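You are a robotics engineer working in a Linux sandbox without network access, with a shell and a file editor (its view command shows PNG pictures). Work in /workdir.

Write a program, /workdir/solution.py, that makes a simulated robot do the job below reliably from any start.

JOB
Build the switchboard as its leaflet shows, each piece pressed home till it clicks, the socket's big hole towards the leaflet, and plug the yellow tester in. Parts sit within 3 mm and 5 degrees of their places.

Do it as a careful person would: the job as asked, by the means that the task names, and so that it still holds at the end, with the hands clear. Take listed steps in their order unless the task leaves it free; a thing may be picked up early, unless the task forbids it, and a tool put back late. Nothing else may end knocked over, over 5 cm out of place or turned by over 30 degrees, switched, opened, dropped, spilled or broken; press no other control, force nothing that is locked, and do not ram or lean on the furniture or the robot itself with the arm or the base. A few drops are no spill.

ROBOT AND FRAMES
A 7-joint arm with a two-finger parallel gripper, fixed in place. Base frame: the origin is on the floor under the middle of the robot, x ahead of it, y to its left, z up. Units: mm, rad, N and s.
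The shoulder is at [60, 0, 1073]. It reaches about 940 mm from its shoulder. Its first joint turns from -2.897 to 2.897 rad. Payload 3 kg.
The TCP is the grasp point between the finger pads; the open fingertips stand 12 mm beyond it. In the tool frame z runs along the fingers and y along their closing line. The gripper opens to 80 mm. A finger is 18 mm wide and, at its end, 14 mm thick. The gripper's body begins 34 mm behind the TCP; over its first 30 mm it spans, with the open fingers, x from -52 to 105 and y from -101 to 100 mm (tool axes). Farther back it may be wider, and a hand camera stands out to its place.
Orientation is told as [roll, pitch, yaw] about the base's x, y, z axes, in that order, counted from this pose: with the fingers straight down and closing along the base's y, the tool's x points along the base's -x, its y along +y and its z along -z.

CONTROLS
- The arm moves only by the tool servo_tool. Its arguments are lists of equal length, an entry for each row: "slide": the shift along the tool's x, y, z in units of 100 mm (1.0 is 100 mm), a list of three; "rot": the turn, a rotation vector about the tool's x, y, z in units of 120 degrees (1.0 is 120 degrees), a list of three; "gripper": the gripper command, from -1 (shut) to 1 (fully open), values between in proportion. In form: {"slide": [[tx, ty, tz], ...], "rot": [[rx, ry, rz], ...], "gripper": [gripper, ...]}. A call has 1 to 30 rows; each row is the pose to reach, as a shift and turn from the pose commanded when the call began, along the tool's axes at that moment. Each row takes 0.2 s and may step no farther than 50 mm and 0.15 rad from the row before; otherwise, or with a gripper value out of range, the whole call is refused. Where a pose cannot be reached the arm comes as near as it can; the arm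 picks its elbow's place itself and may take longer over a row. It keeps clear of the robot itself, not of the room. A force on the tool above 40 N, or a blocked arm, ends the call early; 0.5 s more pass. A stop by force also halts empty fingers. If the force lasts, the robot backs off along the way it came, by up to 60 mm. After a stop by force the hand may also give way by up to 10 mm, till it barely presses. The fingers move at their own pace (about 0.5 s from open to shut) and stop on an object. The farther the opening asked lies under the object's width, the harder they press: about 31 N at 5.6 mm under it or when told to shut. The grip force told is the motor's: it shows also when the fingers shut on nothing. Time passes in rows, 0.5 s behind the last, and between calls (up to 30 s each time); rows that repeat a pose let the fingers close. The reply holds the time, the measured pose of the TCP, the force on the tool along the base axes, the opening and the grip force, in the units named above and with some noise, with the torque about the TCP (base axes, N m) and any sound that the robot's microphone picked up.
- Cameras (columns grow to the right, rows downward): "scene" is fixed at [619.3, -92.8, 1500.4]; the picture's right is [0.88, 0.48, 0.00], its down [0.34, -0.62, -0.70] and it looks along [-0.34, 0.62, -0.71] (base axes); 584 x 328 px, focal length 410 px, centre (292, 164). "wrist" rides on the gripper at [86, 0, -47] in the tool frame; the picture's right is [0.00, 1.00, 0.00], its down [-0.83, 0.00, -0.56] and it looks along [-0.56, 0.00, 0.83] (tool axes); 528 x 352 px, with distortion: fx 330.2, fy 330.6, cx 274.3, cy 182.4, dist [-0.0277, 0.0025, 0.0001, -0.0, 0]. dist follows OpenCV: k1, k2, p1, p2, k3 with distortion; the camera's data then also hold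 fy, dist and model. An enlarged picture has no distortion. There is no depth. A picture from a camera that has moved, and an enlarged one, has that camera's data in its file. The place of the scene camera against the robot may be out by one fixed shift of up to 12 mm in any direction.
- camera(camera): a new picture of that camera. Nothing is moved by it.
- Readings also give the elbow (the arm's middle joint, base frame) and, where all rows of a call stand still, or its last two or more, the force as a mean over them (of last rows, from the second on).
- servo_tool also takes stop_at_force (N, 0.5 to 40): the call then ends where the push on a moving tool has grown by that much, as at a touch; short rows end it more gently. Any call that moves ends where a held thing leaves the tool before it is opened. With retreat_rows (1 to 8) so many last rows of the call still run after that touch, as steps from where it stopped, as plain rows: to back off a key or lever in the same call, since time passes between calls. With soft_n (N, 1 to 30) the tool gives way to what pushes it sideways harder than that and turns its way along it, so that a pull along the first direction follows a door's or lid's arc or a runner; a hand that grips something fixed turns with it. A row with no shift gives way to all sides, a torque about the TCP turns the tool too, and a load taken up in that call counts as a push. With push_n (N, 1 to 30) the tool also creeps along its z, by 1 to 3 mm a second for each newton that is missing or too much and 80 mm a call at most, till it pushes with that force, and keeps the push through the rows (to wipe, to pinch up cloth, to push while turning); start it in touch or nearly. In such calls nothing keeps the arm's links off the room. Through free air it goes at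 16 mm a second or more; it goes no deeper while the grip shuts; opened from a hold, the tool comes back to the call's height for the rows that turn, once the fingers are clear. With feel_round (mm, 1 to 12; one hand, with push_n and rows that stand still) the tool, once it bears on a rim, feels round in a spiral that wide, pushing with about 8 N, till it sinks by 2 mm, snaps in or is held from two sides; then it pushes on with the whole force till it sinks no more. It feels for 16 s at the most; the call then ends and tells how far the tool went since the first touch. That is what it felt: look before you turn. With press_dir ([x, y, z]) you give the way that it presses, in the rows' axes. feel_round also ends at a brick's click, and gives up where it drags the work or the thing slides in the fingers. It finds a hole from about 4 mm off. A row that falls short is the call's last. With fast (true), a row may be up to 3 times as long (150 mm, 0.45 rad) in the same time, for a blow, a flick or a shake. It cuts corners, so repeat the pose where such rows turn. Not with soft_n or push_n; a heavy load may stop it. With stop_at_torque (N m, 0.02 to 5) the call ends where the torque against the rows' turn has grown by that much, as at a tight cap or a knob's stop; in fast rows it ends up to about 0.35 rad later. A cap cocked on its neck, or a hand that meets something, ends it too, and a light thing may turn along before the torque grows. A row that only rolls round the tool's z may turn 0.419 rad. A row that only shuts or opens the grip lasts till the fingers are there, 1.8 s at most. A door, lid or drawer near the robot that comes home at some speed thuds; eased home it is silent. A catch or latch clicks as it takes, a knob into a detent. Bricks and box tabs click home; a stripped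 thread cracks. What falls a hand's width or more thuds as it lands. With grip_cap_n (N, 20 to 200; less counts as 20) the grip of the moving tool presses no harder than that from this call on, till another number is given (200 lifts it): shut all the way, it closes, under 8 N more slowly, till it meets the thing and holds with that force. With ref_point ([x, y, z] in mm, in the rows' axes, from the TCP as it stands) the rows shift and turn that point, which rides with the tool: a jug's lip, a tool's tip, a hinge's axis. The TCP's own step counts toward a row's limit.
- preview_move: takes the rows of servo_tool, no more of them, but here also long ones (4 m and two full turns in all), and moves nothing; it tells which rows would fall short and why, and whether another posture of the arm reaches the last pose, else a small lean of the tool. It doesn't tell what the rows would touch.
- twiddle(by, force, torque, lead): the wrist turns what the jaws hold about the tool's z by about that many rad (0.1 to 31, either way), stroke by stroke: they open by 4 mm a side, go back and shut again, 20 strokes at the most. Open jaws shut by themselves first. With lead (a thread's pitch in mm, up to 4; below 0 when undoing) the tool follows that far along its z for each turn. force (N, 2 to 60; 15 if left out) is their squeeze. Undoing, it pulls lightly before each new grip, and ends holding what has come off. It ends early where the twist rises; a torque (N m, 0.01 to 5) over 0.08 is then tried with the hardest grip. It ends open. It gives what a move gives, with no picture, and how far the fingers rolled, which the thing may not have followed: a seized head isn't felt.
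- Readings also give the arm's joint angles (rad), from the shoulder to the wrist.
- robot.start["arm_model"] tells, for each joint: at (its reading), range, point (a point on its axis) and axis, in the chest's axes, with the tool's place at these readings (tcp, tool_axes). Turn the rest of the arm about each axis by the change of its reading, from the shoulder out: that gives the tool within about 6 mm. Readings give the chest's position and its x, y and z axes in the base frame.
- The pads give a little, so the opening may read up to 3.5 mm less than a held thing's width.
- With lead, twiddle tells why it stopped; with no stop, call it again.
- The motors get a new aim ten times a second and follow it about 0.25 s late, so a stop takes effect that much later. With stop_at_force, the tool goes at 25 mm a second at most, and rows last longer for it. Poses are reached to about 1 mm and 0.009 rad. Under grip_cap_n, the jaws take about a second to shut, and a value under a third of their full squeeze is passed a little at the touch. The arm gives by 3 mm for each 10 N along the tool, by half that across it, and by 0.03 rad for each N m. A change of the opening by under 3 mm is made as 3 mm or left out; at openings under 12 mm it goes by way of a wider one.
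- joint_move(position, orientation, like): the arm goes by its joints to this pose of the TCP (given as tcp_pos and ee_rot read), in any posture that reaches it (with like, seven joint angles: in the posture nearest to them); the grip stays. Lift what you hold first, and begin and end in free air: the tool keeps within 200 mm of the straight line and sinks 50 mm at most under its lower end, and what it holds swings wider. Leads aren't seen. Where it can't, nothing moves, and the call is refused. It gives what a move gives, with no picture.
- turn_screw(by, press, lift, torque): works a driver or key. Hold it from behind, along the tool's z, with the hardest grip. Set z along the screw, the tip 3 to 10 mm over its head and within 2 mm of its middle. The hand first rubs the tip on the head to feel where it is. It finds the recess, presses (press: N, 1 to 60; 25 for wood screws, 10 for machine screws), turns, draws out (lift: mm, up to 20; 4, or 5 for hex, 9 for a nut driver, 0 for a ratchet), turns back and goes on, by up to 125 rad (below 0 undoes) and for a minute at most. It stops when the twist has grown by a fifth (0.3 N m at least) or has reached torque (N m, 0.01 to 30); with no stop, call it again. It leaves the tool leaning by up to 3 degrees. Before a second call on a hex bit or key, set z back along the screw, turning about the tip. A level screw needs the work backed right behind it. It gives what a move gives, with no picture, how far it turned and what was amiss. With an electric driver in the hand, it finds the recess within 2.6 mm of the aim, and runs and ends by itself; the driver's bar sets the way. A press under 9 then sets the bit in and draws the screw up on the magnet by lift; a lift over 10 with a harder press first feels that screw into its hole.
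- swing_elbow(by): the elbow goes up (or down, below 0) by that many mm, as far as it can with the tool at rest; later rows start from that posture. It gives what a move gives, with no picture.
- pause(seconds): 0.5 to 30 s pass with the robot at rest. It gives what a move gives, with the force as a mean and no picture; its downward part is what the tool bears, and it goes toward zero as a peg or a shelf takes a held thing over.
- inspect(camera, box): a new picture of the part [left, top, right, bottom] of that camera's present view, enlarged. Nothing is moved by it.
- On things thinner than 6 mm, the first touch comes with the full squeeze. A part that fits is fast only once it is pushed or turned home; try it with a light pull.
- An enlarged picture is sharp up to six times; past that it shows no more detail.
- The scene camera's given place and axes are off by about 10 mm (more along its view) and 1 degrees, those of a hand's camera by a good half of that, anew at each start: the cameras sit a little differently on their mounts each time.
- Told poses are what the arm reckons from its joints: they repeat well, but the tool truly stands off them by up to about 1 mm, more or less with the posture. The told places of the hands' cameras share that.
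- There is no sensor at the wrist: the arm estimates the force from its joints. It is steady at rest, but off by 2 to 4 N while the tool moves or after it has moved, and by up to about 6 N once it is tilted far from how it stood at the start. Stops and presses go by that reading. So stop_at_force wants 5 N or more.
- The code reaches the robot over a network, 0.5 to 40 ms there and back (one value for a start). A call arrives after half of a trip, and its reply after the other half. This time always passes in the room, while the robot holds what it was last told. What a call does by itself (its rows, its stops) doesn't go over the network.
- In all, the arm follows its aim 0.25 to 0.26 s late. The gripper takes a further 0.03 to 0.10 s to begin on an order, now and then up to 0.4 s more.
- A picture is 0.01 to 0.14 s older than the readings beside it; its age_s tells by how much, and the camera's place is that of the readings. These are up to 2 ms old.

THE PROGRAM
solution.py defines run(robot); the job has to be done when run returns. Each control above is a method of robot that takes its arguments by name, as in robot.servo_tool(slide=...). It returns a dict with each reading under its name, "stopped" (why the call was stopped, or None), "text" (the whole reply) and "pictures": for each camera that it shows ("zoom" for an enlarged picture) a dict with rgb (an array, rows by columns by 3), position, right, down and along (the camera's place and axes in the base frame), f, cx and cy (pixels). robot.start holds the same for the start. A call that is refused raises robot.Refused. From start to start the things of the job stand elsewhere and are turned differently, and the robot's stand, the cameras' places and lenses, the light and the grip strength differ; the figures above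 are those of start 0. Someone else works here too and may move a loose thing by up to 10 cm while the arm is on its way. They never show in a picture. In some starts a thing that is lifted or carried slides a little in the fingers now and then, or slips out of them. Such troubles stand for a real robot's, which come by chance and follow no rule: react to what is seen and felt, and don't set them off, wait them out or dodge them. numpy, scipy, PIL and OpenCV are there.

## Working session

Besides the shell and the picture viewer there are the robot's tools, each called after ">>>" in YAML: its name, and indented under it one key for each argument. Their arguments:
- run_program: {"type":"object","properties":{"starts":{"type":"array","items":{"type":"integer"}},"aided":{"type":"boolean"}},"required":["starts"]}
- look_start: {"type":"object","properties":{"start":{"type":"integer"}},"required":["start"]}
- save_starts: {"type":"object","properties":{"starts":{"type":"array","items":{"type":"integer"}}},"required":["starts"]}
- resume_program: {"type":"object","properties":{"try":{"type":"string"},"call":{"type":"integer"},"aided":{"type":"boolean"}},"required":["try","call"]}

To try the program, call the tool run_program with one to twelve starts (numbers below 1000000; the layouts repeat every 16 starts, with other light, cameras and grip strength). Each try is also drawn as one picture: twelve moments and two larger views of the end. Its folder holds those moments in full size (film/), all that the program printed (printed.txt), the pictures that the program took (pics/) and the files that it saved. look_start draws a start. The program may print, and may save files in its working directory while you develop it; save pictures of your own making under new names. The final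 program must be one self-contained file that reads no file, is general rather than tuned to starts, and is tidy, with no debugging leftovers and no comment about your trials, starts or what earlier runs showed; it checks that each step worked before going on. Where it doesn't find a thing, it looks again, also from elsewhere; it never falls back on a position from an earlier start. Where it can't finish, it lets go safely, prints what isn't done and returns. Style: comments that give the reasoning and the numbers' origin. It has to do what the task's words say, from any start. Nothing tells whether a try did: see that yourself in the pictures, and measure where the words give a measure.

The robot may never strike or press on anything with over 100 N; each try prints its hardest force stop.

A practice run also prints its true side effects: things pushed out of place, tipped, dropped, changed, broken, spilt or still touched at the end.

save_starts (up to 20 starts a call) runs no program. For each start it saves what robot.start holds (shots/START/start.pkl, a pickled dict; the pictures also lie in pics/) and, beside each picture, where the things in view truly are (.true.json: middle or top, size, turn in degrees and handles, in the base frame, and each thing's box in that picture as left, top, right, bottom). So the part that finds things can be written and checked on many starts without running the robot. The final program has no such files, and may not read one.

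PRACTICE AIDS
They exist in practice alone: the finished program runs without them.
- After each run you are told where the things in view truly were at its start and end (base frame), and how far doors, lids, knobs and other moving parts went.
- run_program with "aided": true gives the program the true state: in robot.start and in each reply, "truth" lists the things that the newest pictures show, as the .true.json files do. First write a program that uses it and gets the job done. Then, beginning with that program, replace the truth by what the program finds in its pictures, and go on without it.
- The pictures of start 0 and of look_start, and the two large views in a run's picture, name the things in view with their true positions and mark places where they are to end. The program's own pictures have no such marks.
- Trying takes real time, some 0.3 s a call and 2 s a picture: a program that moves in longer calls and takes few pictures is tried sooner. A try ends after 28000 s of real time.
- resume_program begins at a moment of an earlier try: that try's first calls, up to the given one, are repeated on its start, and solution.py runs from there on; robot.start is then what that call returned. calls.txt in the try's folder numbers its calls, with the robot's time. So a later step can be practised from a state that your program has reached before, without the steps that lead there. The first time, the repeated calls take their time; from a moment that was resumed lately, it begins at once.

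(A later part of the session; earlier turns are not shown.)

```bash
cd /workdir; cat src/d0_box.py src/d1_colour.py src/d2_find.py
```

```text
# ======================================================================
# Finding the box, with no colour calibration yet
# ======================================================================
def level_map(view, image, T, xs, ys):
    """The image (one of the view's size) laid onto the plane z = 0 of T, and where it has data."""
    H = np.array([[view.f, 0, view.centre[0]], [0, view.f, view.centre[1]], [0, 0, 1]]) @ (inv(view.T) @ T)[:3]
    u, v, w = (h[0] * xs + h[1] * ys[:, None] + h[3] for h in H)
    u, v = (u / np.maximum(w, 1)).astype(np.float32), (v / np.maximum(w, 1)).astype(np.float32)
    valid = (w > 1) & (u >= 0) & (v >= 0) & (u <= view.size[0] - 1) & (v <= view.size[1] - 1)
    return cv2.remap(image, u, v, cv2.INTER_LINEAR, borderMode=cv2.BORDER_REPLICATE), valid


def whiteness(rgb):
    """High on the bright, neutral box; low on the warm, darker table, whatever the colour cast."""
    log = np.log(rgb + 8)
    return (log[..., 2] - log[..., 0] + 0.4 * log[..., 1]).astype(np.float32)


def box_guesses(view, rim_z, centre, half, count):
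    """Poses at which the box's outline is a step from white to not white all round, with their scores.

    A side that faces the camera ends at the wall's foot, any other at the rim.
    """
    cell, found = 3.5, []
    xs = np.arange(-half, half, cell)
    white = whiteness(view.smooth)
    for yaw in deg(np.arange(0, 180, 3)):
        T = pose((*centre[:2], rim_z)) @ turn('z', yaw)
        eye = apply(inv(T), view.eye)
        levels = [level_map(view, white, raised(T, dz), xs, xs) for dz in (0, -39)]
        pieces = []
        # In cells the box's half sizes are 34 (along x, axis 1) and 12 (along y, axis 0).
        for axis, reach, places in ((0, 12, (-22, 0, 22)), (1, 34, (0,))):
            strips = [np.where(valid, cv2.blur(flat, (21, 1) if axis == 0 else (1, 21)), np.nan) for flat, valid in levels]
            for sign in (1, -1):
                steps = [np.roll(s, -sign * (reach - 1), axis) - np.roll(s, -sign * (reach + 1), axis) for s in strips]
                facing = sign * (eye[1 - axis] - np.expand_dims(xs, 1 - axis)) > reach * cell
                step = np.nan_to_num(np.clip(np.where(facing, steps[1], steps[0]), -0.2, 0.45), nan=0.1)
                pieces += [np.roll(step, k, 1 - axis) for k in places]
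        flat = levels[0][0]
        patchy = np.sqrt(np.maximum(cv2.blur(flat ** 2, (64, 20)) - cv2.blur(flat, (64, 20)) ** 2, 0))
        score = (np.mean(pieces, 0) - 0.5 * patchy).astype(np.float32)
        peaks = (score == cv2.dilate(score, np.ones((15, 15)))) & (score > 0.12)
        found += [(score[i, j], T @ shift(xs[j], xs[i])) for i, j in zip(*np.nonzero(peaks))]
    guesses = []
    for score, T in sorted(found, key=lambda f: -f[0]):
        if len(guesses) < count and all(apart(T, other)[0] > 40 for _, other in guesses):
            guesses.append((score, T))
    return guesses


def find_box(view, rim_z, centre, half):
    """The best fit of the box within `half` mm of the centre and its score, from 0 to 1."""
    best, best_score = None, 0.0
    for outline, T in box_guesses(view, rim_z, centre, half, 3):
        if T[:2, 1] @ T[:2, 3] < 0:         # the leaflet stands on the side away from the robot
            T = T @ turn('z', np.pi)
        fit = Fit(BOX, T, (20, 20, 10, 0.01, 0.01, 0.1))
        fit_edges([fit], [view], (5, 3, 2))
        score = outline / 0.45 * min(fit.support / 0.5, 1)
        if score > best_score:
            best, best_score = fit.T, score
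    return best, best_score


def peg_pixel(view, guess):
    """Where a dark dot with white all round shows within 22 mm of the guessed point, or None."""
    xs = np.arange(-32, 32.1, 0.5)
    grey, valid = level_map(view, view.smooth.mean(2), pose(guess), xs, xs)
    grey = cv2.GaussianBlur(grey, (0, 0), 2)
    around = np.min([np.roll(grey, (int(round(y)), int(round(x))), (0, 1)) for x, y, _ in ring(13, 0)], axis=0)
    dot = (around - grey) * (np.hypot(xs, xs[:, None]) < 22) * ndimage.binary_erosion(valid, iterations=14)
    if dot.max() < 0.2 * np.percentile(grey, 90):
        return None
    blobs = ndimage.label(dot > 0.5 * dot.max())[0]
    i, j = ndimage.center_of_mass(blobs == blobs.flat[dot.argmax()])
    return view.project(guess + [xs[0] + 0.5 * j, xs[0] + 0.5 * i, 0])


def calibrate(views, guess, lens):
    """The box's pose and the hand camera's mount, from views of the box from several sides.

    The box's many parallel edges allow false fits a few mm apart, so its two pegs come first.
    The views are taken in one by one, so that each new one is already predicted well.
    """
    x, sightings = np.r_[guess[:3, 3], heading(guess[:3, 0]), lens.error], []
    first, spread = x.copy(), np.r_[20, 20, 20, 0.05, lens.spread]

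    def box(x):
        return pose(x[:3]) @ turn('z', x[3])

    def misfit(x):
        lens.error = x[4:].copy()
        return np.concatenate([(view.project(apply(box(x), peg)) - uv) / 0.7 for view, peg, uv in sightings]
                              + [(x - first) / spread])

    for view, peg in itertools.product(views, [(*peg, 2.0) for peg in PEGS]):
        uv = peg_pixel(view, apply(box(x), peg))
        if uv is not None:
            sightings.append((view, peg, uv))
            x = least_squares(misfit, x, loss='soft_l1', x_scale=spread).x
            lens.error = x[4:].copy()
    fit = Fit(BOX, box(x), (20, 20, 20, 0.002, 0.002, 0.1))
    fit_edges([fit], views, (2.5, 1.5, 0.8, 0.8), lens=lens)
    return fit


# ======================================================================
# Colours
# ======================================================================
# Measured against the box's white: log(R/G), log(B/G), log brightness, and the spreads of
# saturation, hue and brightness. Shade moves the brightness a lot and the hue hardly at all.
MATERIALS = {'table': (0.14, -0.22, -0.75, 0.045, 0.022, 0.55), 'wood': (0.27, -0.36, -0.95, 0.06, 0.03, 0.5),
             'brown': (0.26, -0.14, -0.95, 0.07, 0.035, 0.4), 'dark': (-0.03, 0.055, -1.15, 0.055, 0.025, 0.4),
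             'white': (0.004, -0.01, -0.15, 0.03, 0.022, 0.33), 'blue': (-0.37, 0.48, -0.9, 0.19, 0.08, 0.5),
             'green': (-0.58, -0.4, -0.8, 0.22, 0.09, 0.5), 'red': (0.95, -0.12, -0.9, 0.26, 0.13, 0.5),
             'yellow': (0.21, -1.05, -0.6, 0.28, 0.06, 0.5), 'orange': (0.54, -0.66, -1.0, 0.2, 0.08, 0.4)}
GLOW = (0.06, -0.06, -2.05, 0.06, 0.035, 0.33)      # dark faces that only the table's glow reaches
# Small features take on some of the colour round them.
BLENDS = {'brass': ('yellow', 'orange', 'wood'), 'glass': ('red', 'orange')}
LABEL = {name: k for k, name in enumerate([*MATERIALS, *BLENDS, 'hole'])}
NOTHING = 255


def box_white(views, board):
    """The colour of the box's rim in this light and to this camera."""
    spots = apply(board, [(x, y, 0) for x in (-113, -101, 101, 113) for y in (-30, -15, 34)])
    samples = []
    for view in views:
        u, v = view.project(spots[view.shows(spots, 2) & ~hidden(spots, view.eye, view.screens)]).round().astype(int).T
        samples.append(view.smooth[v, u])
    return np.median(np.vstack(samples), axis=0)


def classify(view, white):
    """Note on the view how likely each pixel is to show each material."""
    rgb = view.smooth / white.astype(np.float32)
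    log, light = np.log(rgb + 0.03), np.log(rgb.mean(2) + 0.03)
    red, blue = log[..., 0] - log[..., 1], log[..., 2] - log[..., 1]
    odds = []
    for a, b, l, saturation, hue, brightness in [*MATERIALS.values(), GLOW]:
        cos, sin = unit(np.array([a, b])).tolist()
        gap = ((((red - a) * cos + (blue - b) * sin) / saturation) ** 2
               + (((blue - b) * cos - (red - a) * sin) / hue) ** 2 + ((light - l) / brightness) ** 2)
        odds.append((1 + gap / 6) ** -4.5 / np.sqrt(saturation * hue * brightness))    # long tails
    odds[LABEL['dark']] += odds[-1]
    odds = np.array(odds[:-1], np.float32)
    odds /= odds.sum(0)
    # A hole is whatever is much darker than its surroundings.
    hole = np.clip((cv2.dilate(light, np.ones((9, 9))) - light - 0.2) * 2, 0, 1)
    blends = [sum(odds[LABEL[name]] for name in names) for names in BLENDS.values()]
    view.odds = [*odds, *blends, np.maximum(hole, odds[LABEL['dark']])]
    view.covered = cv2.dilate(np.uint8(labels(view, view.screens) != NOTHING), np.ones((13, 13))) > 0
    return view


def paint(image, shape, eye, pixels):
    """Draw the shape's labels as seen from the eye; `pixels` maps the shape's points to the image's.

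    All shapes are stacked along their z, which gives the order of drawing.
    """
    patches = [(s.corners, s.colour) for s in shape.solids]
    for corners, colour in patches + shape.marks if eye[2] > shape.middle[2] else patches[::-1]:
        outline = cv2.convexHull(np.round(pixels(corners) * 16).clip(-1e6, 1e6).astype(np.int32))
        cv2.fillConvexPoly(image, outline, LABEL[colour], shift=4)
    return image


def labels(view, things):
    """The picture that the (shape, pose) pairs would give, as labels."""
    image = np.full(view.rgb.shape[:2], NOTHING, np.uint8)
    for shape, T in things:
        if (apply(inv(view.T) @ T, shape.corners)[:, 2] > 5).all():
            paint(image, shape, apply(inv(T), view.eye), lambda points: view.project(apply(T, points)))
    return image


class Evidence:
    """What a view says for each colour, from -1 to 1, once the known things are accounted for."""
    # Strong colours are rarely there by chance, so they count more.
    WEIGHT = np.array([{'blue': 2, 'green': 2, 'red': 2, 'orange': 4, 'glass': 4}.get(name, 1) for name in LABEL],
                      np.float32)

    def __init__(self, view, known):
        self.view, self.known = view, known
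        self.behind = [labels(view, [thing]) for thing in known]
        for image, (_, T) in zip(self.behind[1:], known[1:]):
            if T[2, 3] > known[0][1][2, 3] - 3:     # the first thing is the box; what lies on its rim hides it
                self.behind[0][image != NOTHING] = NOTHING
        self.taken = np.any([image != NOTHING for image in self.behind], axis=0)
        self.maps = {}

    def of(self, label):
        if label not in self.maps:
            expected = cv2.dilate(np.uint8(np.any([image == label for image in self.behind], axis=0)), np.ones((3, 3)))
            weights = 2 * self.view.odds[label] - 1
            self.maps[label] = np.where(expected, np.minimum(weights, 0), weights) * ~self.view.covered
        return self.maps[label]

    def weigh(self, shape, T):
        """Evidence (mm2) that the shape is at this pose, and the most there could be."""
        image = labels(self.view, [(shape, T)])
        v, u = np.nonzero((image != NOTHING) & ~self.view.covered)
        stride = len(u) // 1500 + 1
        v, u = v[::stride], u[::stride]
        middle = apply(T, shape.middle)
        front = hidden(self.view.on_level(np.column_stack([u, v]), middle[2]), self.view.eye, self.known)
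        v, u = v[~front], u[~front]
        own, area = image[v, u], stride / self.view.scale(middle) ** 2
        total = sum(self.WEIGHT[k] * self.of(k)[v[own == k], u[own == k]].sum() for k in np.unique(own))
        return total * area, self.WEIGHT[own].sum() * area


# ======================================================================
# Finding loose parts
# ======================================================================
def resting(shape, R):
    """The shape turned by R, its middle over the origin and its lowest corner at height 0."""
    T = R @ pose(-shape.middle)
    return raised(T, -apply(T, shape.corners)[:, 2].min())


def spun(R, step, period=360):
    return [turn('z', angle) @ R for angle in deg(np.arange(0, period, step))]


LYING = deg(86)         # a module lies on the edges of its plate and its foot
LEVEL, OVERTURNED = np.eye(4), turn('y', np.pi)
MODULE_TURNS = (spun(LEVEL, 12, 180) + spun(turn('y', LYING), 12) + spun(turn('x', LYING), 15)
                + spun(OVERTURNED, 15, 180))
TURNS = {GRID: spun(LEVEL, 3), COVER: spun(LEVEL, 3, 180), PIN_BLOCK: spun(LEVEL, 10),
         SOCKET: spun(LEVEL, 10) + spun(OVERTURNED, 10, 90)
         + [R for spin in spun(LEVEL, 90) for R in spun(turn('y', LYING) @ spin, 15)]}
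KEY_COLOURS = {GRID: ['dark'], COVER: ['brown'], TESTER: ['yellow'], PIN_BLOCK: ['wood'], SOCKET: ['white'],
               LAMP: ['green'], POWER: ['red'], BELL: ['blue'], SWITCH: ['white'], BREAKER: ['orange', 'dark']}


def seeds(shape, colours, evidence, plane, xs, ys):
    """Points of the plane's raster where the views agree on a patch of one of the colours."""
    cell = xs[1] - xs[0]
    for colour in colours:
        total, count = 0.0, 0.5
        for e in evidence:
            flat, valid = level_map(e.view, np.maximum(e.of(LABEL[colour]), 0), plane, xs, ys)
            total, count = total + flat * valid, count + valid
        patch = cv2.GaussianBlur((total / count).astype(np.float32), (0, 0), shape.radius / 3 / cell)
        size = int(shape.radius * 1.3 / cell) | 1
        i, j = np.nonzero((patch == cv2.dilate(patch, np.ones((size, size)))) & (patch > 0.005))
        for k in np.argsort(-patch[i, j])[:4]:
            if patch[i[k], j[k]] > 0.35 * patch.max():
                yield apply(plane, (xs[j[k]], ys[i[k]], 0))


def resting_guesses(shape, evidence, spot, floor):
    """Slide the shape's pictures, one for each way it may lie on the floor, over the views round the spot."""
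    cell, slack, half_height = (3.0, 40, shape.middle[2]) if shape in (GRID, COVER) else (2.0, 11, 14)
    n = int(shape.radius * 1.25 / cell)
    xs = np.arange(-n - slack, n + slack + 1) * cell
    plane = pose((*spot[:2], floor + half_height))
    grid = apply(plane, np.stack([*np.meshgrid(xs[::2], xs[::2]), np.zeros((len(xs[::2]),) * 2)], -1))
    used = sorted({LABEL[s.colour] for s in shape.solids} | {LABEL[colour] for _, colour in shape.marks})
    windows = []
    for e in evidence:
        if e.view.shows(plane[:3, 3], -shape.radius / 2):
            front = hidden(grid.reshape(-1, 3), e.view.eye, e.known).reshape(grid.shape[:2])
            flats = [level_map(e.view, e.of(k), plane, xs, xs) for k in used]
            shown = flats[0][1] & ~front.repeat(2, 0).repeat(2, 1)[:len(xs), :len(xs)]
            window = np.dstack([flat * shown for flat, _ in flats]).astype(np.float32)
            windows.append((np.maximum(window, 0).sum(), e.view.eye - plane[:3, 3], window))
    found = []
    for R in TURNS.get(shape, MODULE_TURNS) if windows else ():
        T = raised(resting(shape, R), -half_height)
        score = 0.0
        for _, eye, window in sorted(windows, key=lambda w: -w[0])[:4]:
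            def pixels(points):
                p = apply(T, points)
                return (eye + (p - eye) * eye[2] / (eye[2] - p[:, 2:]))[:, :2] / cell + n
            image = paint(np.full((2 * n + 1,) * 2, NOTHING, np.uint8), shape, apply(inv(T), eye), pixels)
            template = (image[..., None] == used) * Evidence.WEIGHT[used]
            score = score + cv2.matchTemplate(window, template, cv2.TM_CCORR)
        i, j = np.unravel_index(score.argmax(), score.shape)
        found.append((score[i, j], plane @ shift((j - slack) * cell, (i - slack) * cell) @ T))
    return found


def surface(shape, random, count=160):
    """Random points on the shape's outside, with their normals, labels and the areas they stand for."""
    rows = []
    for solid in shape.solids:
        hull = ConvexHull(solid.corners)
        for (a, b, c), plane in zip(solid.corners[hull.simplices], hull.equations):
            area = np.linalg.norm(np.cross(b - a, c - a)) / 2
            rows += [(*(mix @ [a, b, c]), *plane[:3], LABEL[solid.colour], area / 12)
                     for mix in random.dirichlet((1, 1, 1), 12)]
    rows = np.array(rows)
    rows = rows[shape.distance(rows[:, :3] + 0.1 * rows[:, 3:6]) > 0]
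    weights = rows[:, 7] * Evidence.WEIGHT[rows[:, 6].astype(int)]
    rows = rows[np.searchsorted(np.cumsum(weights), (np.arange(count) + 0.5) / count * weights.sum())]
    return rows[:, :3] - shape.middle, rows[:, 3:6], rows[:, 6].astype(int), weights.sum() / count


def tumbled_guesses(shape, evidence, spot, floor):
    """For a part that may lie anyhow and on anything: random poses round the spot, bred for
    the colours that they explain. Three separate herds guard against a false favourite."""
    random, herds, size, kept = np.random.default_rng(0), 3, 500, 50
    points, normals, own, area = surface(shape, random)
    near = sorted((e for e in evidence if e.view.shows(spot, -20)), key=lambda e: -e.view.scale(spot))[:4]
    # Where a known thing shows, the part may be behind it: that speaks neither for nor against.
    used, layer = np.unique(own, return_inverse=True)
    maps = [np.pad([np.where(e.taken, np.maximum(e.of(k), 0), e.of(k)) for k in used], ((0, 0), (1, 1), (1, 1)))
            for e in near]
    R = Rotation.from_quat(random.normal(size=(herds * size, 4))).as_matrix()
    if shape in REST_HEIGHT:        # flat things land about level
        R = Rotation.from_euler('xyz', random.uniform(-1, 1, (herds * size, 3)) * (0.5, 0.3, np.pi)).as_matrix()
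    p = spot + random.normal(size=(herds * size, 3)) * (15, 15, 12)
    for step in np.geomspace(8, 0.7, 14):
        world = p[:, None] + points @ R.transpose(0, 2, 1)
        sunk = np.maximum(floor - world[..., 2].min(1), 0)
        p[:, 2], world[..., 2] = p[:, 2] + sunk, world[..., 2] + sunk[:, None]
        score = np.zeros(len(p))
        for e, image in zip(near, maps):
            facing = np.maximum(np.einsum('pi,pij->pj', unit(e.view.eye - p), R) @ normals.T, 0)
            uv = np.clip(e.view.project(world) + 1.5, 0, e.view.size + 1).astype(int)
            score += (image[layer, uv[..., 1], uv[..., 0]] * facing).sum(1) * area
        best = np.argsort(-score.reshape(herds, size), axis=1)[:, :kept] + size * np.arange(herds)[:, None]
        found = [(score[k], pose(p[k], R[k]) @ pose(-shape.middle)) for k in best[:, 0]]
        parents = best.repeat(size // kept)
        noise = step * random.normal(size=(len(p), 6)) * (np.arange(len(p)) % (size // kept) > 0)[:, None]
        p = p[parents] + noise[:, :3]
        R = R[parents] @ Rotation.from_rotvec(noise[:, 3:] / shape.arms).as_matrix()
    return found


class Sighting:
    """A pose fitted to the views' edges, and how well colours and edges bear it out."""
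    SPREAD = (8, 8, 5, 0.15, 0.15, 0.2)

    def __init__(self, shape, guess, evidence, spread=SPREAD, reaches=(4, 2, 1), start=None):
        middle = apply(guess, shape.middle)
        evidence = [e for e in evidence if e.view.shows(middle, -shape.radius * e.view.scale(middle) / 2)]
        evidence = sorted(evidence, key=lambda e: -e.view.scale(middle))[:5]
        fit = Fit(shape, guess, spread, start=start)
        if evidence:
            fit_edges([fit], [e.view for e in evidence], reaches, evidence[0].known)
        self.T, self.support = fit.T, fit.support
        self.weight, self.area = np.sum([(0, 0)] + [e.weigh(shape, fit.T) for e in evidence], axis=0)
        self.share = self.weight / (self.area + 100)
        self.score = self.weight * self.support

    @property
    def sound(self):
        """Gloss and deep shade spoil the colours, so the better the edges fit, the less colour is asked for."""
        return any(self.share > share and self.support > support
                   for share, support in ((0.3, 0.2), (0.2, 0.38), (-0.1, 0.55), (-0.6, 0.66)))

    @property
    def sure(self):
        return self.share > 0.4 and self.support > 0.35


def alike(A, B, within=8.0):
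    distance, angle = apart(A, B)
    return distance < within and angle < 0.3


def find_part(shape, evidence, spots, floor, anyhow, last=None):
    """The best sighting of the shape near one of the spots or at its last pose, or None: resting
    flat on the floor or on its rest, and if asked also lying anyhow or across the box."""
    searches = [(resting_guesses, floor + REST_HEIGHT.get(shape, 0))]
    if anyhow:
        searches += [(tumbled_guesses, floor)] + [(resting_guesses, floor + BOX_HEIGHT + 3)] * (shape in REST_HEIGHT)
    tried = [] if last is None else [last]
    for search, level in searches:
        guesses = sorted((g for spot in spots for g in search(shape, evidence, spot, level)), key=lambda g: -g[0])
        best = []
        for score, T in guesses:
            if len(best) < 8 and score > 0.7 * guesses[0][0] and not any(alike(T, other) for other in best):
                best.append(T)
        if shape in REST_HEIGHT and search is resting_guesses:      # it may hang down at either end or side
            best += [raised(T @ turn(axis, angle), -dz) for T in best[:1] for dz in (0, 2)
                     for axis, angle in (('x', 0), ('x', 0.07), ('x', -0.07), ('y', 0.04), ('y', -0.04))]
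        tried += best
    best = max((Sighting(shape, T, evidence) for T in tried), key=lambda s: (s.sound, s.score), default=None)
    if best is None:
        return None
    # Parallel edges allow false fits a few mm from the true one; shaking the fit finds the way out.
    for noise in 3 * np.random.default_rng(0).normal(size=(30 * anyhow, 6)):
        if best.support < 0.6:
            shaken = best.T @ pose(shape.middle + noise[:3], rotmat(noise[3:] / shape.arms)) @ pose(-shape.middle)
            best = max(best, Sighting(shape, shaken, evidence), key=lambda s: s.score)
    return rightly_spun(shape, best, evidence)


def rightly_spun(shape, sighting, evidence, spread=Sighting.SPREAD):
    """Only small holes tell a keyed part's spins apart; where none shows, the spin stays as it is.
    The grid's bars also fit when it is taken to lie one window further along."""
    if shape not in (GRID, SOCKET, PIN_BLOCK):
        return sighting
    changes = ([shift(x) @ spin for x in (0, -PITCH, PITCH) for spin in spun(LEVEL, 180)] if shape is GRID
               else spun(LEVEL, 90))
    rivals = [Sighting(shape, sighting.T @ change, evidence, spread, (2.5, 1.5, 1)) for change in changes]
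    merit = [rival.support + 0.2 * rival.share for rival in rivals]
    return rivals[np.argmax(merit) if max(merit) > merit[0] + 0.002 else 0]


def find_tester(evidence, spots, floor):
    """The tester may lean on anything, so it is sought in space: first as a yellow ball, then
    its axis, then which end has the pins and how it is spun."""
    steps = np.arange(-42, 43, 3.0)
    block = np.stack(np.meshgrid(steps, steps, floor + np.arange(14, 100, 3.0)), -1).reshape(-1, 3)
    points = np.vstack([block + spot * [1, 1, 0] for spot in spots])
    votes = np.zeros(len(points))
    for e in evidence:
        shown = np.flatnonzero(e.view.shows(points))
        shown = shown[~hidden(points[shown], e.view.eye, e.known)]
        if len(shown):
            size = int(np.median(e.view.scale(points[shown])) * 1.8 * TESTER_RADIUS)
            u, v = e.view.project(points[shown]).round().astype(int).T
            votes[shown] += cv2.blur(e.of(LABEL['yellow']), (size, size))[v, u] + 0.2
    middle = pose(points[votes.argmax()])
    axes = [R for tilt in deg(np.arange(0, 91, 15)) for R in spun(turn('y', tilt), 15 / max(np.sin(tilt), 0.04))]
    guesses = [middle @ R @ pose(-TESTER_BODY.middle) for R in axes]
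    guesses = [raised(T, max(floor - apply(T, TESTER_BODY.corners)[:, 2].min(), 0)) for T in guesses]
    spread = (6, 6, 6, 0.3, 0.3, 0.3)
    bodies = sorted((Sighting(TESTER_BODY, T, evidence, spread, (9, 4, 2)) for T in guesses), key=lambda s: -s.score)
    distinct = [body for k, body in enumerate(bodies[:25])
                if all(abs(body.T[:3, 2] @ other.T[:3, 2]) < np.cos(0.15) for other in bodies[:k])]
    tried = []
    for body, flip in itertools.product(distinct[:3], (LEVEL, shift(z=TESTER_TOP) @ OVERTURNED)):
        spins = [Sighting(TESTER, body.T @ flip @ spin, evidence, spread, (1.5,)) for spin in spun(LEVEL, 20)]
        tried += sorted(spins, key=lambda s: -s.score)[:2]
    found = [Sighting(TESTER, s.T, evidence, spread, (2.5, 1.5, 1)) for s in tried]
    return max((s for s in found if apply(s.T, TESTER.corners)[:, 2].min() > floor - 4), key=lambda s: s.score, default=None)
```

```bash
cd /workdir; cat src/e_arm.py src/f_scene.py src/g_hand.py
```

```text
# ======================================================================
# The arm's kinematics and bulk
# ======================================================================
DOWN = np.diag([-1.0, 1.0, -1.0, 1.0])      # the tool's axes at roll = pitch = yaw = 0
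TIP = 12.0                                  # the fingertips beyond the TCP
PAD = 3.0                                   # the pads' middle beyond the TCP


def tool_pose(reading):
    return pose(reading['tcp_pos'], Rotation.from_euler('xyz', reading['ee_rot']).as_matrix()) @ DOWN


def turns(axis, angles):
    """Rotation matrices for an array of angles."""
    i, j = {'y': (2, 0), 'z': (0, 1)}[axis]
    R = np.zeros(np.shape(angles) + (3, 3)) + np.eye(3)
    R[..., i, i] = R[..., j, j] = np.cos(angles)
    R[..., j, i] = np.sin(angles)
    R[..., i, j] = -R[..., j, i]
    return R


class Arm:
    """Joints turn about z, y, z, y, z, y, z of the upright arm; lengths come from arm_model."""
    AXES = 'zyzyzyz'
    # Balls (x, y, z, radius) round the elbow, the forearm with its bulge, and the wrist.
    BALLS = {3: [(0, 0, 0, 90), (-82, 0, 90, 70)],
             4: [(0, 0, -230, 65), (0, 60, -160, 45), (0, 85, -90, 45), (0, 70, 0, 65)],
             5: [(0, 0, 0, 62), (-88, 0, 15, 55), (-88, 0, -40, 58)]}

    def __init__(self, start):
        model = start['arm_model']
        points, axes = np.array(model['point'] + [model['tcp']], float), np.array(model['axis'], float)
        for i in range(6, -1, -1):          # turn every joint back to zero, from the hand inwards
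            R = rotmat(-unit(axes[i]) * model['at'][i])
            points[i + 1:] = (points[i + 1:] - points[i]) @ R.T + points[i]
        self.shoulder = points[0] + start['chest position']
        self.links = np.diff(points, axis=0) * [1, 0, 1]
        self.upper = points[3] - points[1]
        self.fore = points[5] - points[3]
        self.hand = points[7] - points[5]
        self.limits = np.array(model['range'], float)

    def frames(self, q):
        """The seven links' frames and the tool's."""
        T, frames = pose(self.shoulder), []
        for axis, angle, link in zip(self.AXES, q, self.links):
            frames.append(T @ turn(axis, angle))
            T = frames[-1] @ pose(link)
        return frames + [T]

    def balls(self, q):
        frames = self.frames(q)
        return np.array([[*apply(frames[k], b[:3]), b[3]] for k, balls in self.BALLS.items() for b in balls])

    def postures(self, T):
        """Joint angles that reach the tool pose, in closed form for a sweep of the last joint."""
        q7 = np.tile(np.arange(*self.limits[6], 0.025), 2)
        branch = np.repeat([1, -1], len(q7) // 2)
        R6 = T[:3, :3] @ turns('z', -q7)
        reach = T[:3, 3] - R6 @ self.hand - self.shoulder
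        a, b = np.linalg.norm(self.upper), np.linalg.norm(self.fore)
        stretched = np.arctan2(self.upper[0], self.upper[2]) - np.arctan2(self.fore[0], self.fore[2])
        with np.errstate(invalid='ignore'):
            q4 = stretched + np.arccos(((reach ** 2).sum(1) - a * a - b * b) / (2 * a * b))
            v4 = turns('y', -q4) @ self.upper + self.fore
            v6 = np.einsum('nji,nj->ni', R6, reach)
            q6 = wrap(branch * np.arccos(v4[:, 2] / np.hypot(v6[:, 0], v6[:, 2])) - np.arctan2(v6[:, 0], v6[:, 2]))
            u = np.einsum('nij,nj->ni', turns('y', q6), v6)
            q5 = wrap(np.arctan2(0, v4[:, 0]) - np.arctan2(u[:, 1], u[:, 0]))
            R3 = R6 @ turns('y', -q6) @ turns('z', -q5) @ turns('y', -q4)
            q1, q3 = np.arctan2(R3[:, 1, 2], R3[:, 0, 2]), np.arctan2(R3[:, 2, 1], -R3[:, 2, 0])
            q2 = np.arccos(np.clip(R3[:, 2, 2], -1, 1))
            q = np.vstack([np.column_stack([q1, q2, q3, q4, q5, q6, q7]),
                           np.column_stack([wrap(q1 + np.pi), -q2, wrap(q3 + np.pi), q4, q5, q6, q7])])
            # Keep 0.12 rad from the stops, and the elbow bent enough for a sound force reading.
            ok = ((q > self.limits[:, 0] + 0.12) & (q < self.limits[:, 1] - 0.12)).all(1)
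            return q[ok & (q[:, 3] > stretched + 0.25) & (np.abs(q[:, 2]) < 1.4)]

    def strain(self, q):
        """How awkward postures are: elbow aside, forearm rolled, near a stop or stretched."""
        room = np.minimum(q - self.limits[:, 0], self.limits[:, 1] - q)
        return (q[..., 2] ** 2 + 0.15 * q[..., 4] ** 2 + 8 * (np.maximum(0.45 - room, 0) ** 2).sum(-1)
                + 4 * np.maximum(1.1 - q[..., 3], 0) ** 2)


def skin(solids, spacing):
    """Points all over the solids' surfaces, about `spacing` mm apart."""
    points = []
    for solid in solids:
        for a, b, c in solid.corners[ConvexHull(solid.corners).simplices]:
            n = int(max(np.linalg.norm(b - a), np.linalg.norm(c - a), np.linalg.norm(c - b)) / spacing * 1.5) + 1
            i, j = np.triu_indices(n + 1)
            points.append(a + np.outer(i / n, b - a) + np.outer((n - j) / n, c - a))
    points = np.vstack(points)
    thinned = points[np.unique(np.floor(points / spacing), axis=0, return_index=True)[1]]
    return np.vstack([thinned] + [s.corners for s in solids])


# The hand in tool axes: stated sizes, completed from pictures and from touching a table with it.
# The finger is the one on +y, with its pad at y = 0.
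FINGER = Shape([Solid(rect(9, 7.25, TIP, y=7.25) + rect(10.5, 13.25, -24, y=13.25) + rect(10.5, 13.25, -36, y=13.25))])
HAND = Shape([Solid(rect(19, 98, -34) + rect(26, 102, -64) + rect(32, 104, -100) + rect(32, 104, -150)),
              brick(-53, -25, -45, 45, -90, -44),                                     # block on its back
              Solid([(x, y, z) for x, z in ((99, -42), (74, -54), (90, -78), (107, -62)) for y in (-14, 14)]),
              Solid([(x, y, z) for x, z in ((85, -60), (90, -75), (25, -82), (25, -100)) for y in (-7, 7)]),
              lathe([(47, -100), (47, -165)], 'white')], step=50)
FINGER_SKIN, HAND_SKIN = skin(FINGER.solids, 3.5), skin(HAND.solids, 7.0)
CAMERA = pose((86, 0, -47), np.column_stack([(0, 1, 0), (-0.8271, 0, -0.562), (-0.562, 0, 0.8271)]))


def finger_poses(opening):
    return [turn('z', a) @ shift(y=opening / 2) for a in (0, np.pi)]


def finger_points(opening):
    return np.vstack([apply(T, FINGER_SKIN) for T in finger_poses(opening)])


def hand_points(opening):
    return np.vstack([finger_points(opening), HAND_SKIN])


class Terrain:
    """Heights of all that stands on the table, on a raster in the table's frame.

    A pose that is clear of it can always be left, and reached, straight up.
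    """
    CELL = 1.5
    XS, YS = np.arange(-520, 720, CELL), np.arange(-640, 420, CELL)
    MARGINS = (1.5, 3.0, 4.5, 7.5, 12.0, 18.0)
    BARE = -1000.0
    BOWL = np.vstack([ring(1, 0, n=12), ring(0.7, -0.7, n=8), [(0, 0, -1)]])    # a ball's lower half

    def __init__(self, table, heights=None, things=()):
        self.table, self.back = table, inv(table)
        self.heights = (np.full((len(self.YS), len(self.XS)), self.BARE, np.float32)
                        if heights is None else heights.copy())
        for shape, T in things:
            for solid in shape.solids:
                self._draw(solid, self.back @ T)
        self.grown, grown, last = [], self.heights, 0.0
        for margin in self.MARGINS:
            size = 2 * int(round((margin - last) / self.CELL)) + 1
            grown, last = cv2.dilate(grown, cv2.getStructuringElement(cv2.MORPH_ELLIPSE, (size, size))), margin
            self.grown.append(grown)

    def _draw(self, solid, T):
        i, j = self.cells(apply(T, solid.corners))
        rows, cols = slice(i.min(), i.max() + 1), slice(j.min(), j.max() + 1)
        normals = solid.planes[:, :3] @ T[:3, :3].T
        offsets = solid.planes[:, 3] - normals @ T[:3, 3] - 0.4
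        nz = np.where(np.abs(normals[:, 2]) < 1e-6, 1e-6, normals[:, 2])
        z = -(self.XS[cols, None] * normals[:, 0] + self.YS[rows, None, None] * normals[:, 1] + offsets) / nz
        top, bottom = z[..., nz > 0].min(-1), z[..., nz < 0].max(-1)
        self.heights[rows, cols] = np.maximum(self.heights[rows, cols], np.where(top > bottom, top, self.BARE))

    @classmethod
    def cells(cls, local):
        return tuple(np.clip((local[..., k] - axis[0]) / cls.CELL + 0.5, 0, len(axis) - 1).astype(int)
                     for k, axis in ((1, cls.YS), (0, cls.XS)))

    def height_at(self, points):
        """The top of what stands under the points, in the base frame."""
        return self.table[2, 3] + np.maximum(self.heights[self.cells(apply(self.back, points))], 0)

    def room(self, points, T=np.eye(4)):
        """The largest margin (mm) that the points keep from all things; the bare table is none of them."""
        local = apply(self.back @ T, points)
        cells, z, kept = self.cells(local), local[:, 2], 0.0
        for margin, grown in zip(self.MARGINS, self.grown):
            if (grown[cells] + 0.7 * margin > z).any():
                break
            kept = margin
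        return kept

    def sunk(self, points):
        """How far the points would have to rise to be over everything."""
        return float((self.height_at(points) - points[:, 2]).max())

    def lowest(self, points, T=np.eye(4)):
        """The height of the lowest point over the table."""
        return float((points @ T[2, :3]).min() + T[2, 3] - self.table[2, 3])

    def clears_balls(self, balls, margin=10.0):
        points = (balls[:, None, :3] + (balls[:, None, 3:] + margin) * self.BOWL).reshape(-1, 3)
        return bool((points[:, 2] > self.height_at(points)).all())



# ======================================================================
# What is where
# ======================================================================
class Part:
    """One loose thing: its shape, where it belongs on the board, and where it was last seen."""

    def __init__(self, name, shape, seat=None):
        self.name, self.shape, self.seat = name, shape, seat
        self.T = None
        self.examined = False       # whether that pose comes from close-ups of several sides
        self.lost_at = None         # where it slipped out of the fingers, till it is taken up again
        self.presses = 0            # how often the fingertips have pressed on it in its seat
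        self.shoves = 0             # how often it has been pushed or drawn over the table
        self.mounted = False

    @property
    def middle(self):
        return apply(self.T, self.shape.middle)


def kit():
    """The parts in the leaflet's order; the slots run from the LIGHTS end, the socket takes two."""
    modules = [('first light switch', SWITCH), ('second light switch', SWITCH), ('bell button', BELL),
               ('circuit breaker', BREAKER), ('pilot lamp', LAMP), ('power switch', POWER)]
    foot = GRID_TOP - FLANGE[0]
    return ([Part('grid', GRID, np.eye(4))]
            + [Part(name, shape, shift((k - 3.5) * PITCH, 0, foot)) for k, (name, shape) in enumerate(modules)]
            + [Part('socket', SOCKET, shift(3 * PITCH, 0, foot)), Part('cover', COVER, shift(z=1)),
               Part('tester', TESTER, shift(3 * PITCH, 0, foot + FLANGE[1]))])


class Scene:
    """The board, the parts, the walls and a map of all else that stands on the table."""
    LEAFLET_SLOPE = 265 / 193           # its height over its depth
    NEXT_JOB = 360.0                    # along x; another job's things begin some 6 cm past the tape
    UNKNOWN = 60.0                      # the height allowed for what is no part of the kit

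    def __init__(self, board):
        self.board = board
        self.parts = kit()
        self.block = Part('pin block', PIN_BLOCK)
        self.white = None
        self.rest = None                # the middle of the higher of the two rests
        self.setbacks = []              # tool poses at which a step failed
        # Till the table has been mapped, keep over the box and the way to it.
        self.wall, self.edge = -260.0, -300.0
        self.leaflet, self.skew = 140.0, 0.0        # its foot is the line y = leaflet + skew * x
        self.clutter = np.full((len(Terrain.YS), len(Terrain.XS)), 75, np.float32)

    @property
    def table(self):
        return raised(self.board, -BOX_HEIGHT)

    def things(self, without=()):
        """The (shape, pose) pairs of the box and of the parts whose places are known."""
        return [(BOX, self.board)] + [(part.shape, part.T) for part in self.parts + [self.block]
                                      if part.T is not None and part not in without]

    def seats(self, part):
        """The poses that are right for the part; keyed ones have only one."""
        return [self.board @ part.seat @ spin for spin in spun(LEVEL, 360 if part.shape in (GRID, SOCKET, TESTER) else 180)]

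    def built(self):
        """The box and all that is mounted on it, as one shape."""
        mounted = [(part.shape, inv(self.board) @ part.T) for part in self.parts if part.mounted]
        return Shape(BOX.solids + [solid.moved(T) for shape, T in mounted for solid in shape.solids],
                     [(apply(T, outline), colour) for shape, T in mounted for outline, colour in shape.marks])

    def past_leaflet(self):
        return Terrain.YS[:, None] - self.leaflet - self.skew * Terrain.XS

    def terrain(self, without=(), extra=()):
        past = self.past_leaflet()
        heights = np.where(past > -2, past * self.LEAFLET_SLOPE + 8, self.clutter)
        heights[(Terrain.XS < self.wall) | (past > 195)] = 2000
        return Terrain(self.table, heights.astype(np.float32), self.things(without) + list(extra))

    def evidence(self, views, without=()):
        return [Evidence(view, self.things(without)) for view in views]

    def mask_floor(self, view):
        """What shows past the table's front edge is no evidence of anything on the table."""
        pixels = np.dstack(np.meshgrid(*map(np.arange, view.size)))
        view.covered |= apply(inv(self.table), view.on_level(pixels, self.table[2, 3]))[..., 1] < self.edge
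        return view

    def _flat(self, view, image):
        flat, valid = level_map(view, np.float32(image), self.table, Terrain.XS, Terrain.YS)
        return flat, valid & (level_map(view, np.uint8(view.covered), self.table, Terrain.XS, Terrain.YS)[0] == 0)

    def find_walls(self, views):
        """The wall, the leaflet and the table's front edge are where no view shows table any more."""
        table = np.max([np.prod(self._flat(view, view.odds[LABEL['table']]), axis=0) for view in views], axis=0) > 0.6
        columns = table[(Terrain.YS > -300) & (Terrain.YS < 150)].mean(0) > 0.15
        rows = table[:, np.abs(Terrain.XS) < 120].mean(1) > 0.15
        self.wall = Terrain.XS[columns].min()
        self.edge = Terrain.YS[ndimage.binary_opening(rows, iterations=10)].min() - 10
        x, y = np.meshgrid(Terrain.XS, Terrain.YS)
        lane = (np.abs(x) < 150) & (y > 110) & (y < 250)
        x, y, table = x[lane], y[lane], table[lane]
        lines = itertools.product(np.arange(130, 230, 1.0), np.arange(-0.12, 0.12, 0.01))
        self.leaflet, self.skew = max(lines, key=lambda line: (table == (y < line[0] + line[1] * x)).sum())

    def locate(self, part, views, near=None, anyhow=False, within=90.0):
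        """Look for the part in the views, all over the table or only near a point. Lying anyhow,
        it may be on top of the board, and a module may show nothing but its dark body."""
        shape, evidence = part.shape, self.evidence(views, [part])
        xs, ys = np.arange(self.wall + 10, 460, 3.0), np.arange(self.edge + 10, self.leaflet - 8, 3.0)
        if near is not None:
            xs, ys = (axis[np.abs(axis - np.clip(middle, axis[0], axis[-1])) < within]
                      for axis, middle in zip((xs, ys), apply(inv(self.table), near)))
        colours = dict.fromkeys(KEY_COLOURS[shape] + ['dark'] * (anyhow and shape in MODULES))
        spots = [] if part.T is None else [part.middle]
        for height in (16, BOX_HEIGHT + 18) if anyhow else (16,):
            for spot in seeds(shape, colours, evidence, raised(self.table, height), xs, ys):
                on_board = (np.abs(apply(inv(self.table), spot)[:2]) < BOX.high[:2] + shape.radius / 2).all()
                if (height < BOX_HEIGHT or on_board) and all(np.linalg.norm(spot - other) > 15 for other in spots):
                    spots.append(spot)
        floor = self.table[2, 3]
        for _, group in itertools.groupby(sorted(spots, key=self.in_next_job), self.in_next_job):
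            best = (find_tester(evidence, list(group), floor) if shape is TESTER
                    else find_part(shape, evidence, list(group), floor, anyhow, part.T))
            if best and best.sound and self.possible(shape, best):
                return best
        return None

    def in_next_job(self, point):
        """Some of the next job's things have a module's colour, so their place is searched last."""
        return apply(inv(self.table), point)[0] > self.NEXT_JOB

    def possible(self, shape, sighting):
        """Whether the part can be there: on the table, and not shut in under the grid. Among the
        next job's things, whose edges give a support of up to 0.32, colour is not enough."""
        middle = apply(sighting.T, shape.middle)
        x, y, z = apply(inv(self.board), middle)
        shut_in = self.parts[0].mounted and abs(x) < GRID.high[0] and abs(y) < GRID.high[1] and z < -6
        foreign = shape in MODULES and self.in_next_job(middle) and sighting.support < 0.38
        return y > self.edge + 10 and not shut_in and not foreign

    def in_window(self, part, views):
        """A sighting of a module that was put or has fallen into a free window, or None. The box
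        behind it is white too: a white plate gets a share of about 0, an empty window -0.3 and less."""
        if part.shape not in MODULES or not self.parts[0].mounted or (part.lost_at is None and not part.presses):
            return None
        evidence, spread = self.evidence(views, [part]), (1, 1, 1.5, 0.04, 0.04, 0.04)
        windows = [self.board @ shift(x) @ part.seat for x in np.arange(0, 3.6 * PITCH - part.seat[0, 3], PITCH)]
        sightings = [Sighting(part.shape, T, evidence, spread, (2, 1)) for T in windows]
        least = -0.2 if part.shape in (SWITCH, SOCKET) else 0.35
        best = max((s for s in sightings if s.share > least and s.support > 0.25 and s.area > 800),
                   key=lambda s: s.share, default=None)
        return best and rightly_spun(part.shape, best, evidence, spread)

    def locate_all(self, views):
        """Place all loose parts; gives those that want a closer look.

        Most are where they were last seen, or lie flat. Big and strongly coloured parts come
        first: what they explain can't be taken for another.
        """
        loose = sorted((part for part in self.parts + [self.block] if not part.mounted),
                       key=lambda part: list(KEY_COLOURS).index(part.shape))
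        for part in loose:
            last, part.T, part.examined = part.T, None, False
            if last is not None and part.shape is not TESTER:       # that one looks the same when it has rolled
                evidence = self.evidence(views)
                sighting = rightly_spun(part.shape, Sighting(part.shape, last, evidence), evidence)
                sighting = sighting if sighting.sure else self.in_window(part, views)
                part.T = sighting and sighting.T
        doubtful = []
        for part in loose:
            if part.T is None:
                sighting = self.locate(part, views) if part.lost_at is None else None
                part.T = sighting and sighting.T
                if part is not self.block and (part.shape is TESTER or not (sighting and sighting.sure)):
                    doubtful.append(part)
        for part in doubtful:
            if part.shape is not TESTER or part.T is None:
                # What slips out of the fingers mostly stays within 20 cm.
                sighting = (part.lost_at is not None and self.locate(part, views, part.lost_at, True, 200)
                            or self.locate(part, views, anyhow=True))
                part.T = sighting and sighting.T
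        if self.rest is None and self.parts[0].T is not None:
            self.rest = apply(inv(self.table), self.parts[0].middle)
        return [part for part in doubtful if part.T is not None]

    def infer_block(self):
        """A tester that stands straight is in its block, and hides most of it."""
        tester, block = self.parts[-1], self.block
        if (not tester.mounted and tester.T is not None and tester.T[2, 2] > np.cos(deg(6))
                and (block.T is None or apart(block.T, tester.T)[0] < 35)):
            block.T = tester.T @ shift(z=-PIN_BLOCK.high[2])

    def find_clutter(self, views):
        """Heights for what is neither bare table nor a known thing; what no view shows stays as it was."""
        votes, hidden_by_known = [], False
        for view in views:
            known = cv2.dilate(np.uint8(labels(view, self.things()) != NOTHING), np.ones((5, 5)))
            known, valid = self._flat(view, known)
            hidden_by_known |= valid & (known > 0)
            # Near the brown cover and base, the table takes on their glow and looks like wood.
            groups = [('table',), ('wood', 'orange', 'brown'), ('white',), tuple(MATERIALS)]
            votes.append([cv2.blur(self._flat(view, sum(view.odds[LABEL[name]] for name in group))[0], (3, 3))
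                          * (valid & (known == 0)) for group in groups])
        table, wood, white, seen = np.max(votes, axis=0)
        # The tape across the table is white but flat.
        across = (Terrain.YS > -300) & (Terrain.YS < self.leaflet)
        tape = ndimage.binary_dilation((white[across] > 0.3).sum(0) > 0.5 * (seen[across] > 0.5).sum(0) + 30, iterations=3)
        bare = ((table > 0.45) | (tape & (white + table > 0.4)) | (self.past_leaflet() > -4)
                | ((seen < 0.5) & (hidden_by_known | (self.clutter < 0))))
        low = ndimage.binary_opening(~bare, np.ones((4, 4)))
        tall = low & np.where(seen < 0.5, self.clutter >= self.UNKNOWN, table + wood < 0.6)
        tall = ndimage.binary_opening(tall, np.ones((6, 6)))
        x, y = np.meshgrid(Terrain.XS, Terrain.YS)
        by_grid = np.hypot(x - self.rest[0], y - self.rest[1]) < 105 if self.rest is not None else True
        wooden = np.where(by_grid, REST_HEIGHT[GRID], REST_HEIGHT[COVER])
        return np.where(tall, self.UNKNOWN, np.where(low, wooden, Terrain.BARE)).astype(np.float32)
# ======================================================================
# Driving the robot
# ======================================================================
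class Trouble(Exception):
    """A step did not go as planned; the scene has to be looked at anew."""


class NoWay(Trouble):
    """The arm can't get to a pose; nothing has moved."""


class Hand:
    """The robot's controls in base-frame terms."""

    def __init__(self, robot):
        self.robot, self.reading = robot, robot.start
        self.arm, self.lens = Arm(robot.start), Lens()
        self.asked = 80.0               # the opening last asked for
        self.clicks = 0                 # catches heard to take, less those heard to come off again

    @property
    def T(self):
        return tool_pose(self.reading)

    @property
    def q(self):
        return np.array(self.reading['joint angles'], float)

    @property
    def opening(self):
        return float(self.reading['grip_width'])

    @property
    def force(self):
        return np.array(self.reading['contact_force'], float)

    def _note(self, reply):
        self.reading = reply
        heard = reply['text'].partition('heard:')[2].partition('\n')[0]
        self.clicks += heard.count('snap') + heard.count('click') - heard.count('pop')
        return reply['stopped']

    def rows(self, poses, **options):
        """Run through poses given in the tool's present axes; tells why the call stopped, if it did."""
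        return self._note(self.robot.servo_tool(
            slide=[(T[:3, 3] / 100).tolist() for T in poses],
            rot=[(rotvec(T) / deg(120)).tolist() for T in poses],
            gripper=[float(np.clip(self.asked / 40 - 1, -1, 1))] * len(poses), **options))

    def line(self, T, step=20.0, **options):
        """Go straight to a pose, in rows of `step` mm."""
        goal = inv(self.T) @ T
        distance, angle = apart(np.eye(4), goal)
        n = int(np.clip(np.ceil(max(distance / step, angle / 0.1)), 1, 30))
        return self.rows([between(np.eye(4), goal, (k + 1) / n) for k in range(n)], **options)

    def settle(self, T):
        """Take out what the arm falls short of a pose by."""
        for _ in range(3):
            distance, angle = apart(self.T, T)
            if distance < 0.3 and angle < 0.003:
                break
            self.line(T)

    def feel(self, T, step=2.0, force=8.0):
        """Go slowly towards a pose till something is touched; tells by how much it fell short."""
        self.line(T, step, stop_at_force=force)
        return apart(self.T, T)[0]

    def press(self, force, **options):
        """Push straight down, giving way to the sides, then take the load off again."""
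        down = (-UP @ self.T[:3, :3]).tolist()
        self.rows([np.eye(4)] * 8, push_n=force, press_dir=down, **options)
        deepest = self.T
        self.rows([pose(-0.25 * max(self.force[2], 0) * np.array(down))])     # the arm gives 0.3 mm a newton
        return deepest

    def jump(self, q):
        """Go by the joints to a posture near by, or straight to its pose if that is refused."""
        T = self.arm.frames(q)[-1]
        angles = Rotation.from_matrix((T @ DOWN)[:3, :3]).as_euler('xyz')
        try:
            return self._note(self.robot.joint_move(position=T[:3, 3].tolist(), orientation=angles.tolist(),
                                                    like=q.tolist()))
        except self.robot.Refused:
            return self.line(T)

    def set_opening(self, opening):
        self.asked = float(np.clip(opening, 0, 80))
        return self.rows([np.eye(4)])

    def wait(self, seconds=0.5):
        return self._note(self.robot.pause(seconds=seconds))

    def picture(self, points=None, border=10.0):
        """A picture of the hand camera, enlarged to the points and `border` mm round them."""
        lens = self.robot.start['pictures']['wrist']
        size = np.array(lens['rgb'].shape[1::-1])
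        low, high = np.zeros(2), size
        if points is not None:
            c = apply(inv(self.T @ CAMERA @ self.lens.offset), points)
            depth = np.maximum(c[:, 2:], 20.0)
            uv = c[:, :2] / depth * lens['f'] + [lens['cx'], lens['cy']]
            half = (uv.max(0) - uv.min(0)) / 2 + border * lens['f'] / depth.min()
            half = size / 2 * np.clip((half / size * 2).max(), 1 / 6, 1)
            middle = np.clip((uv.max(0) + uv.min(0)) / 2, half, size - half)
            low, high = middle - half, middle + half
        reply = self.robot.inspect(camera='wrist', box=[int(round(v)) for v in (*low, *high)])
        fingers = [(FINGER, self.T @ T) for T in finger_poses(self.opening)]
        return View(reply['pictures']['zoom'], self.lens, fingers)
```

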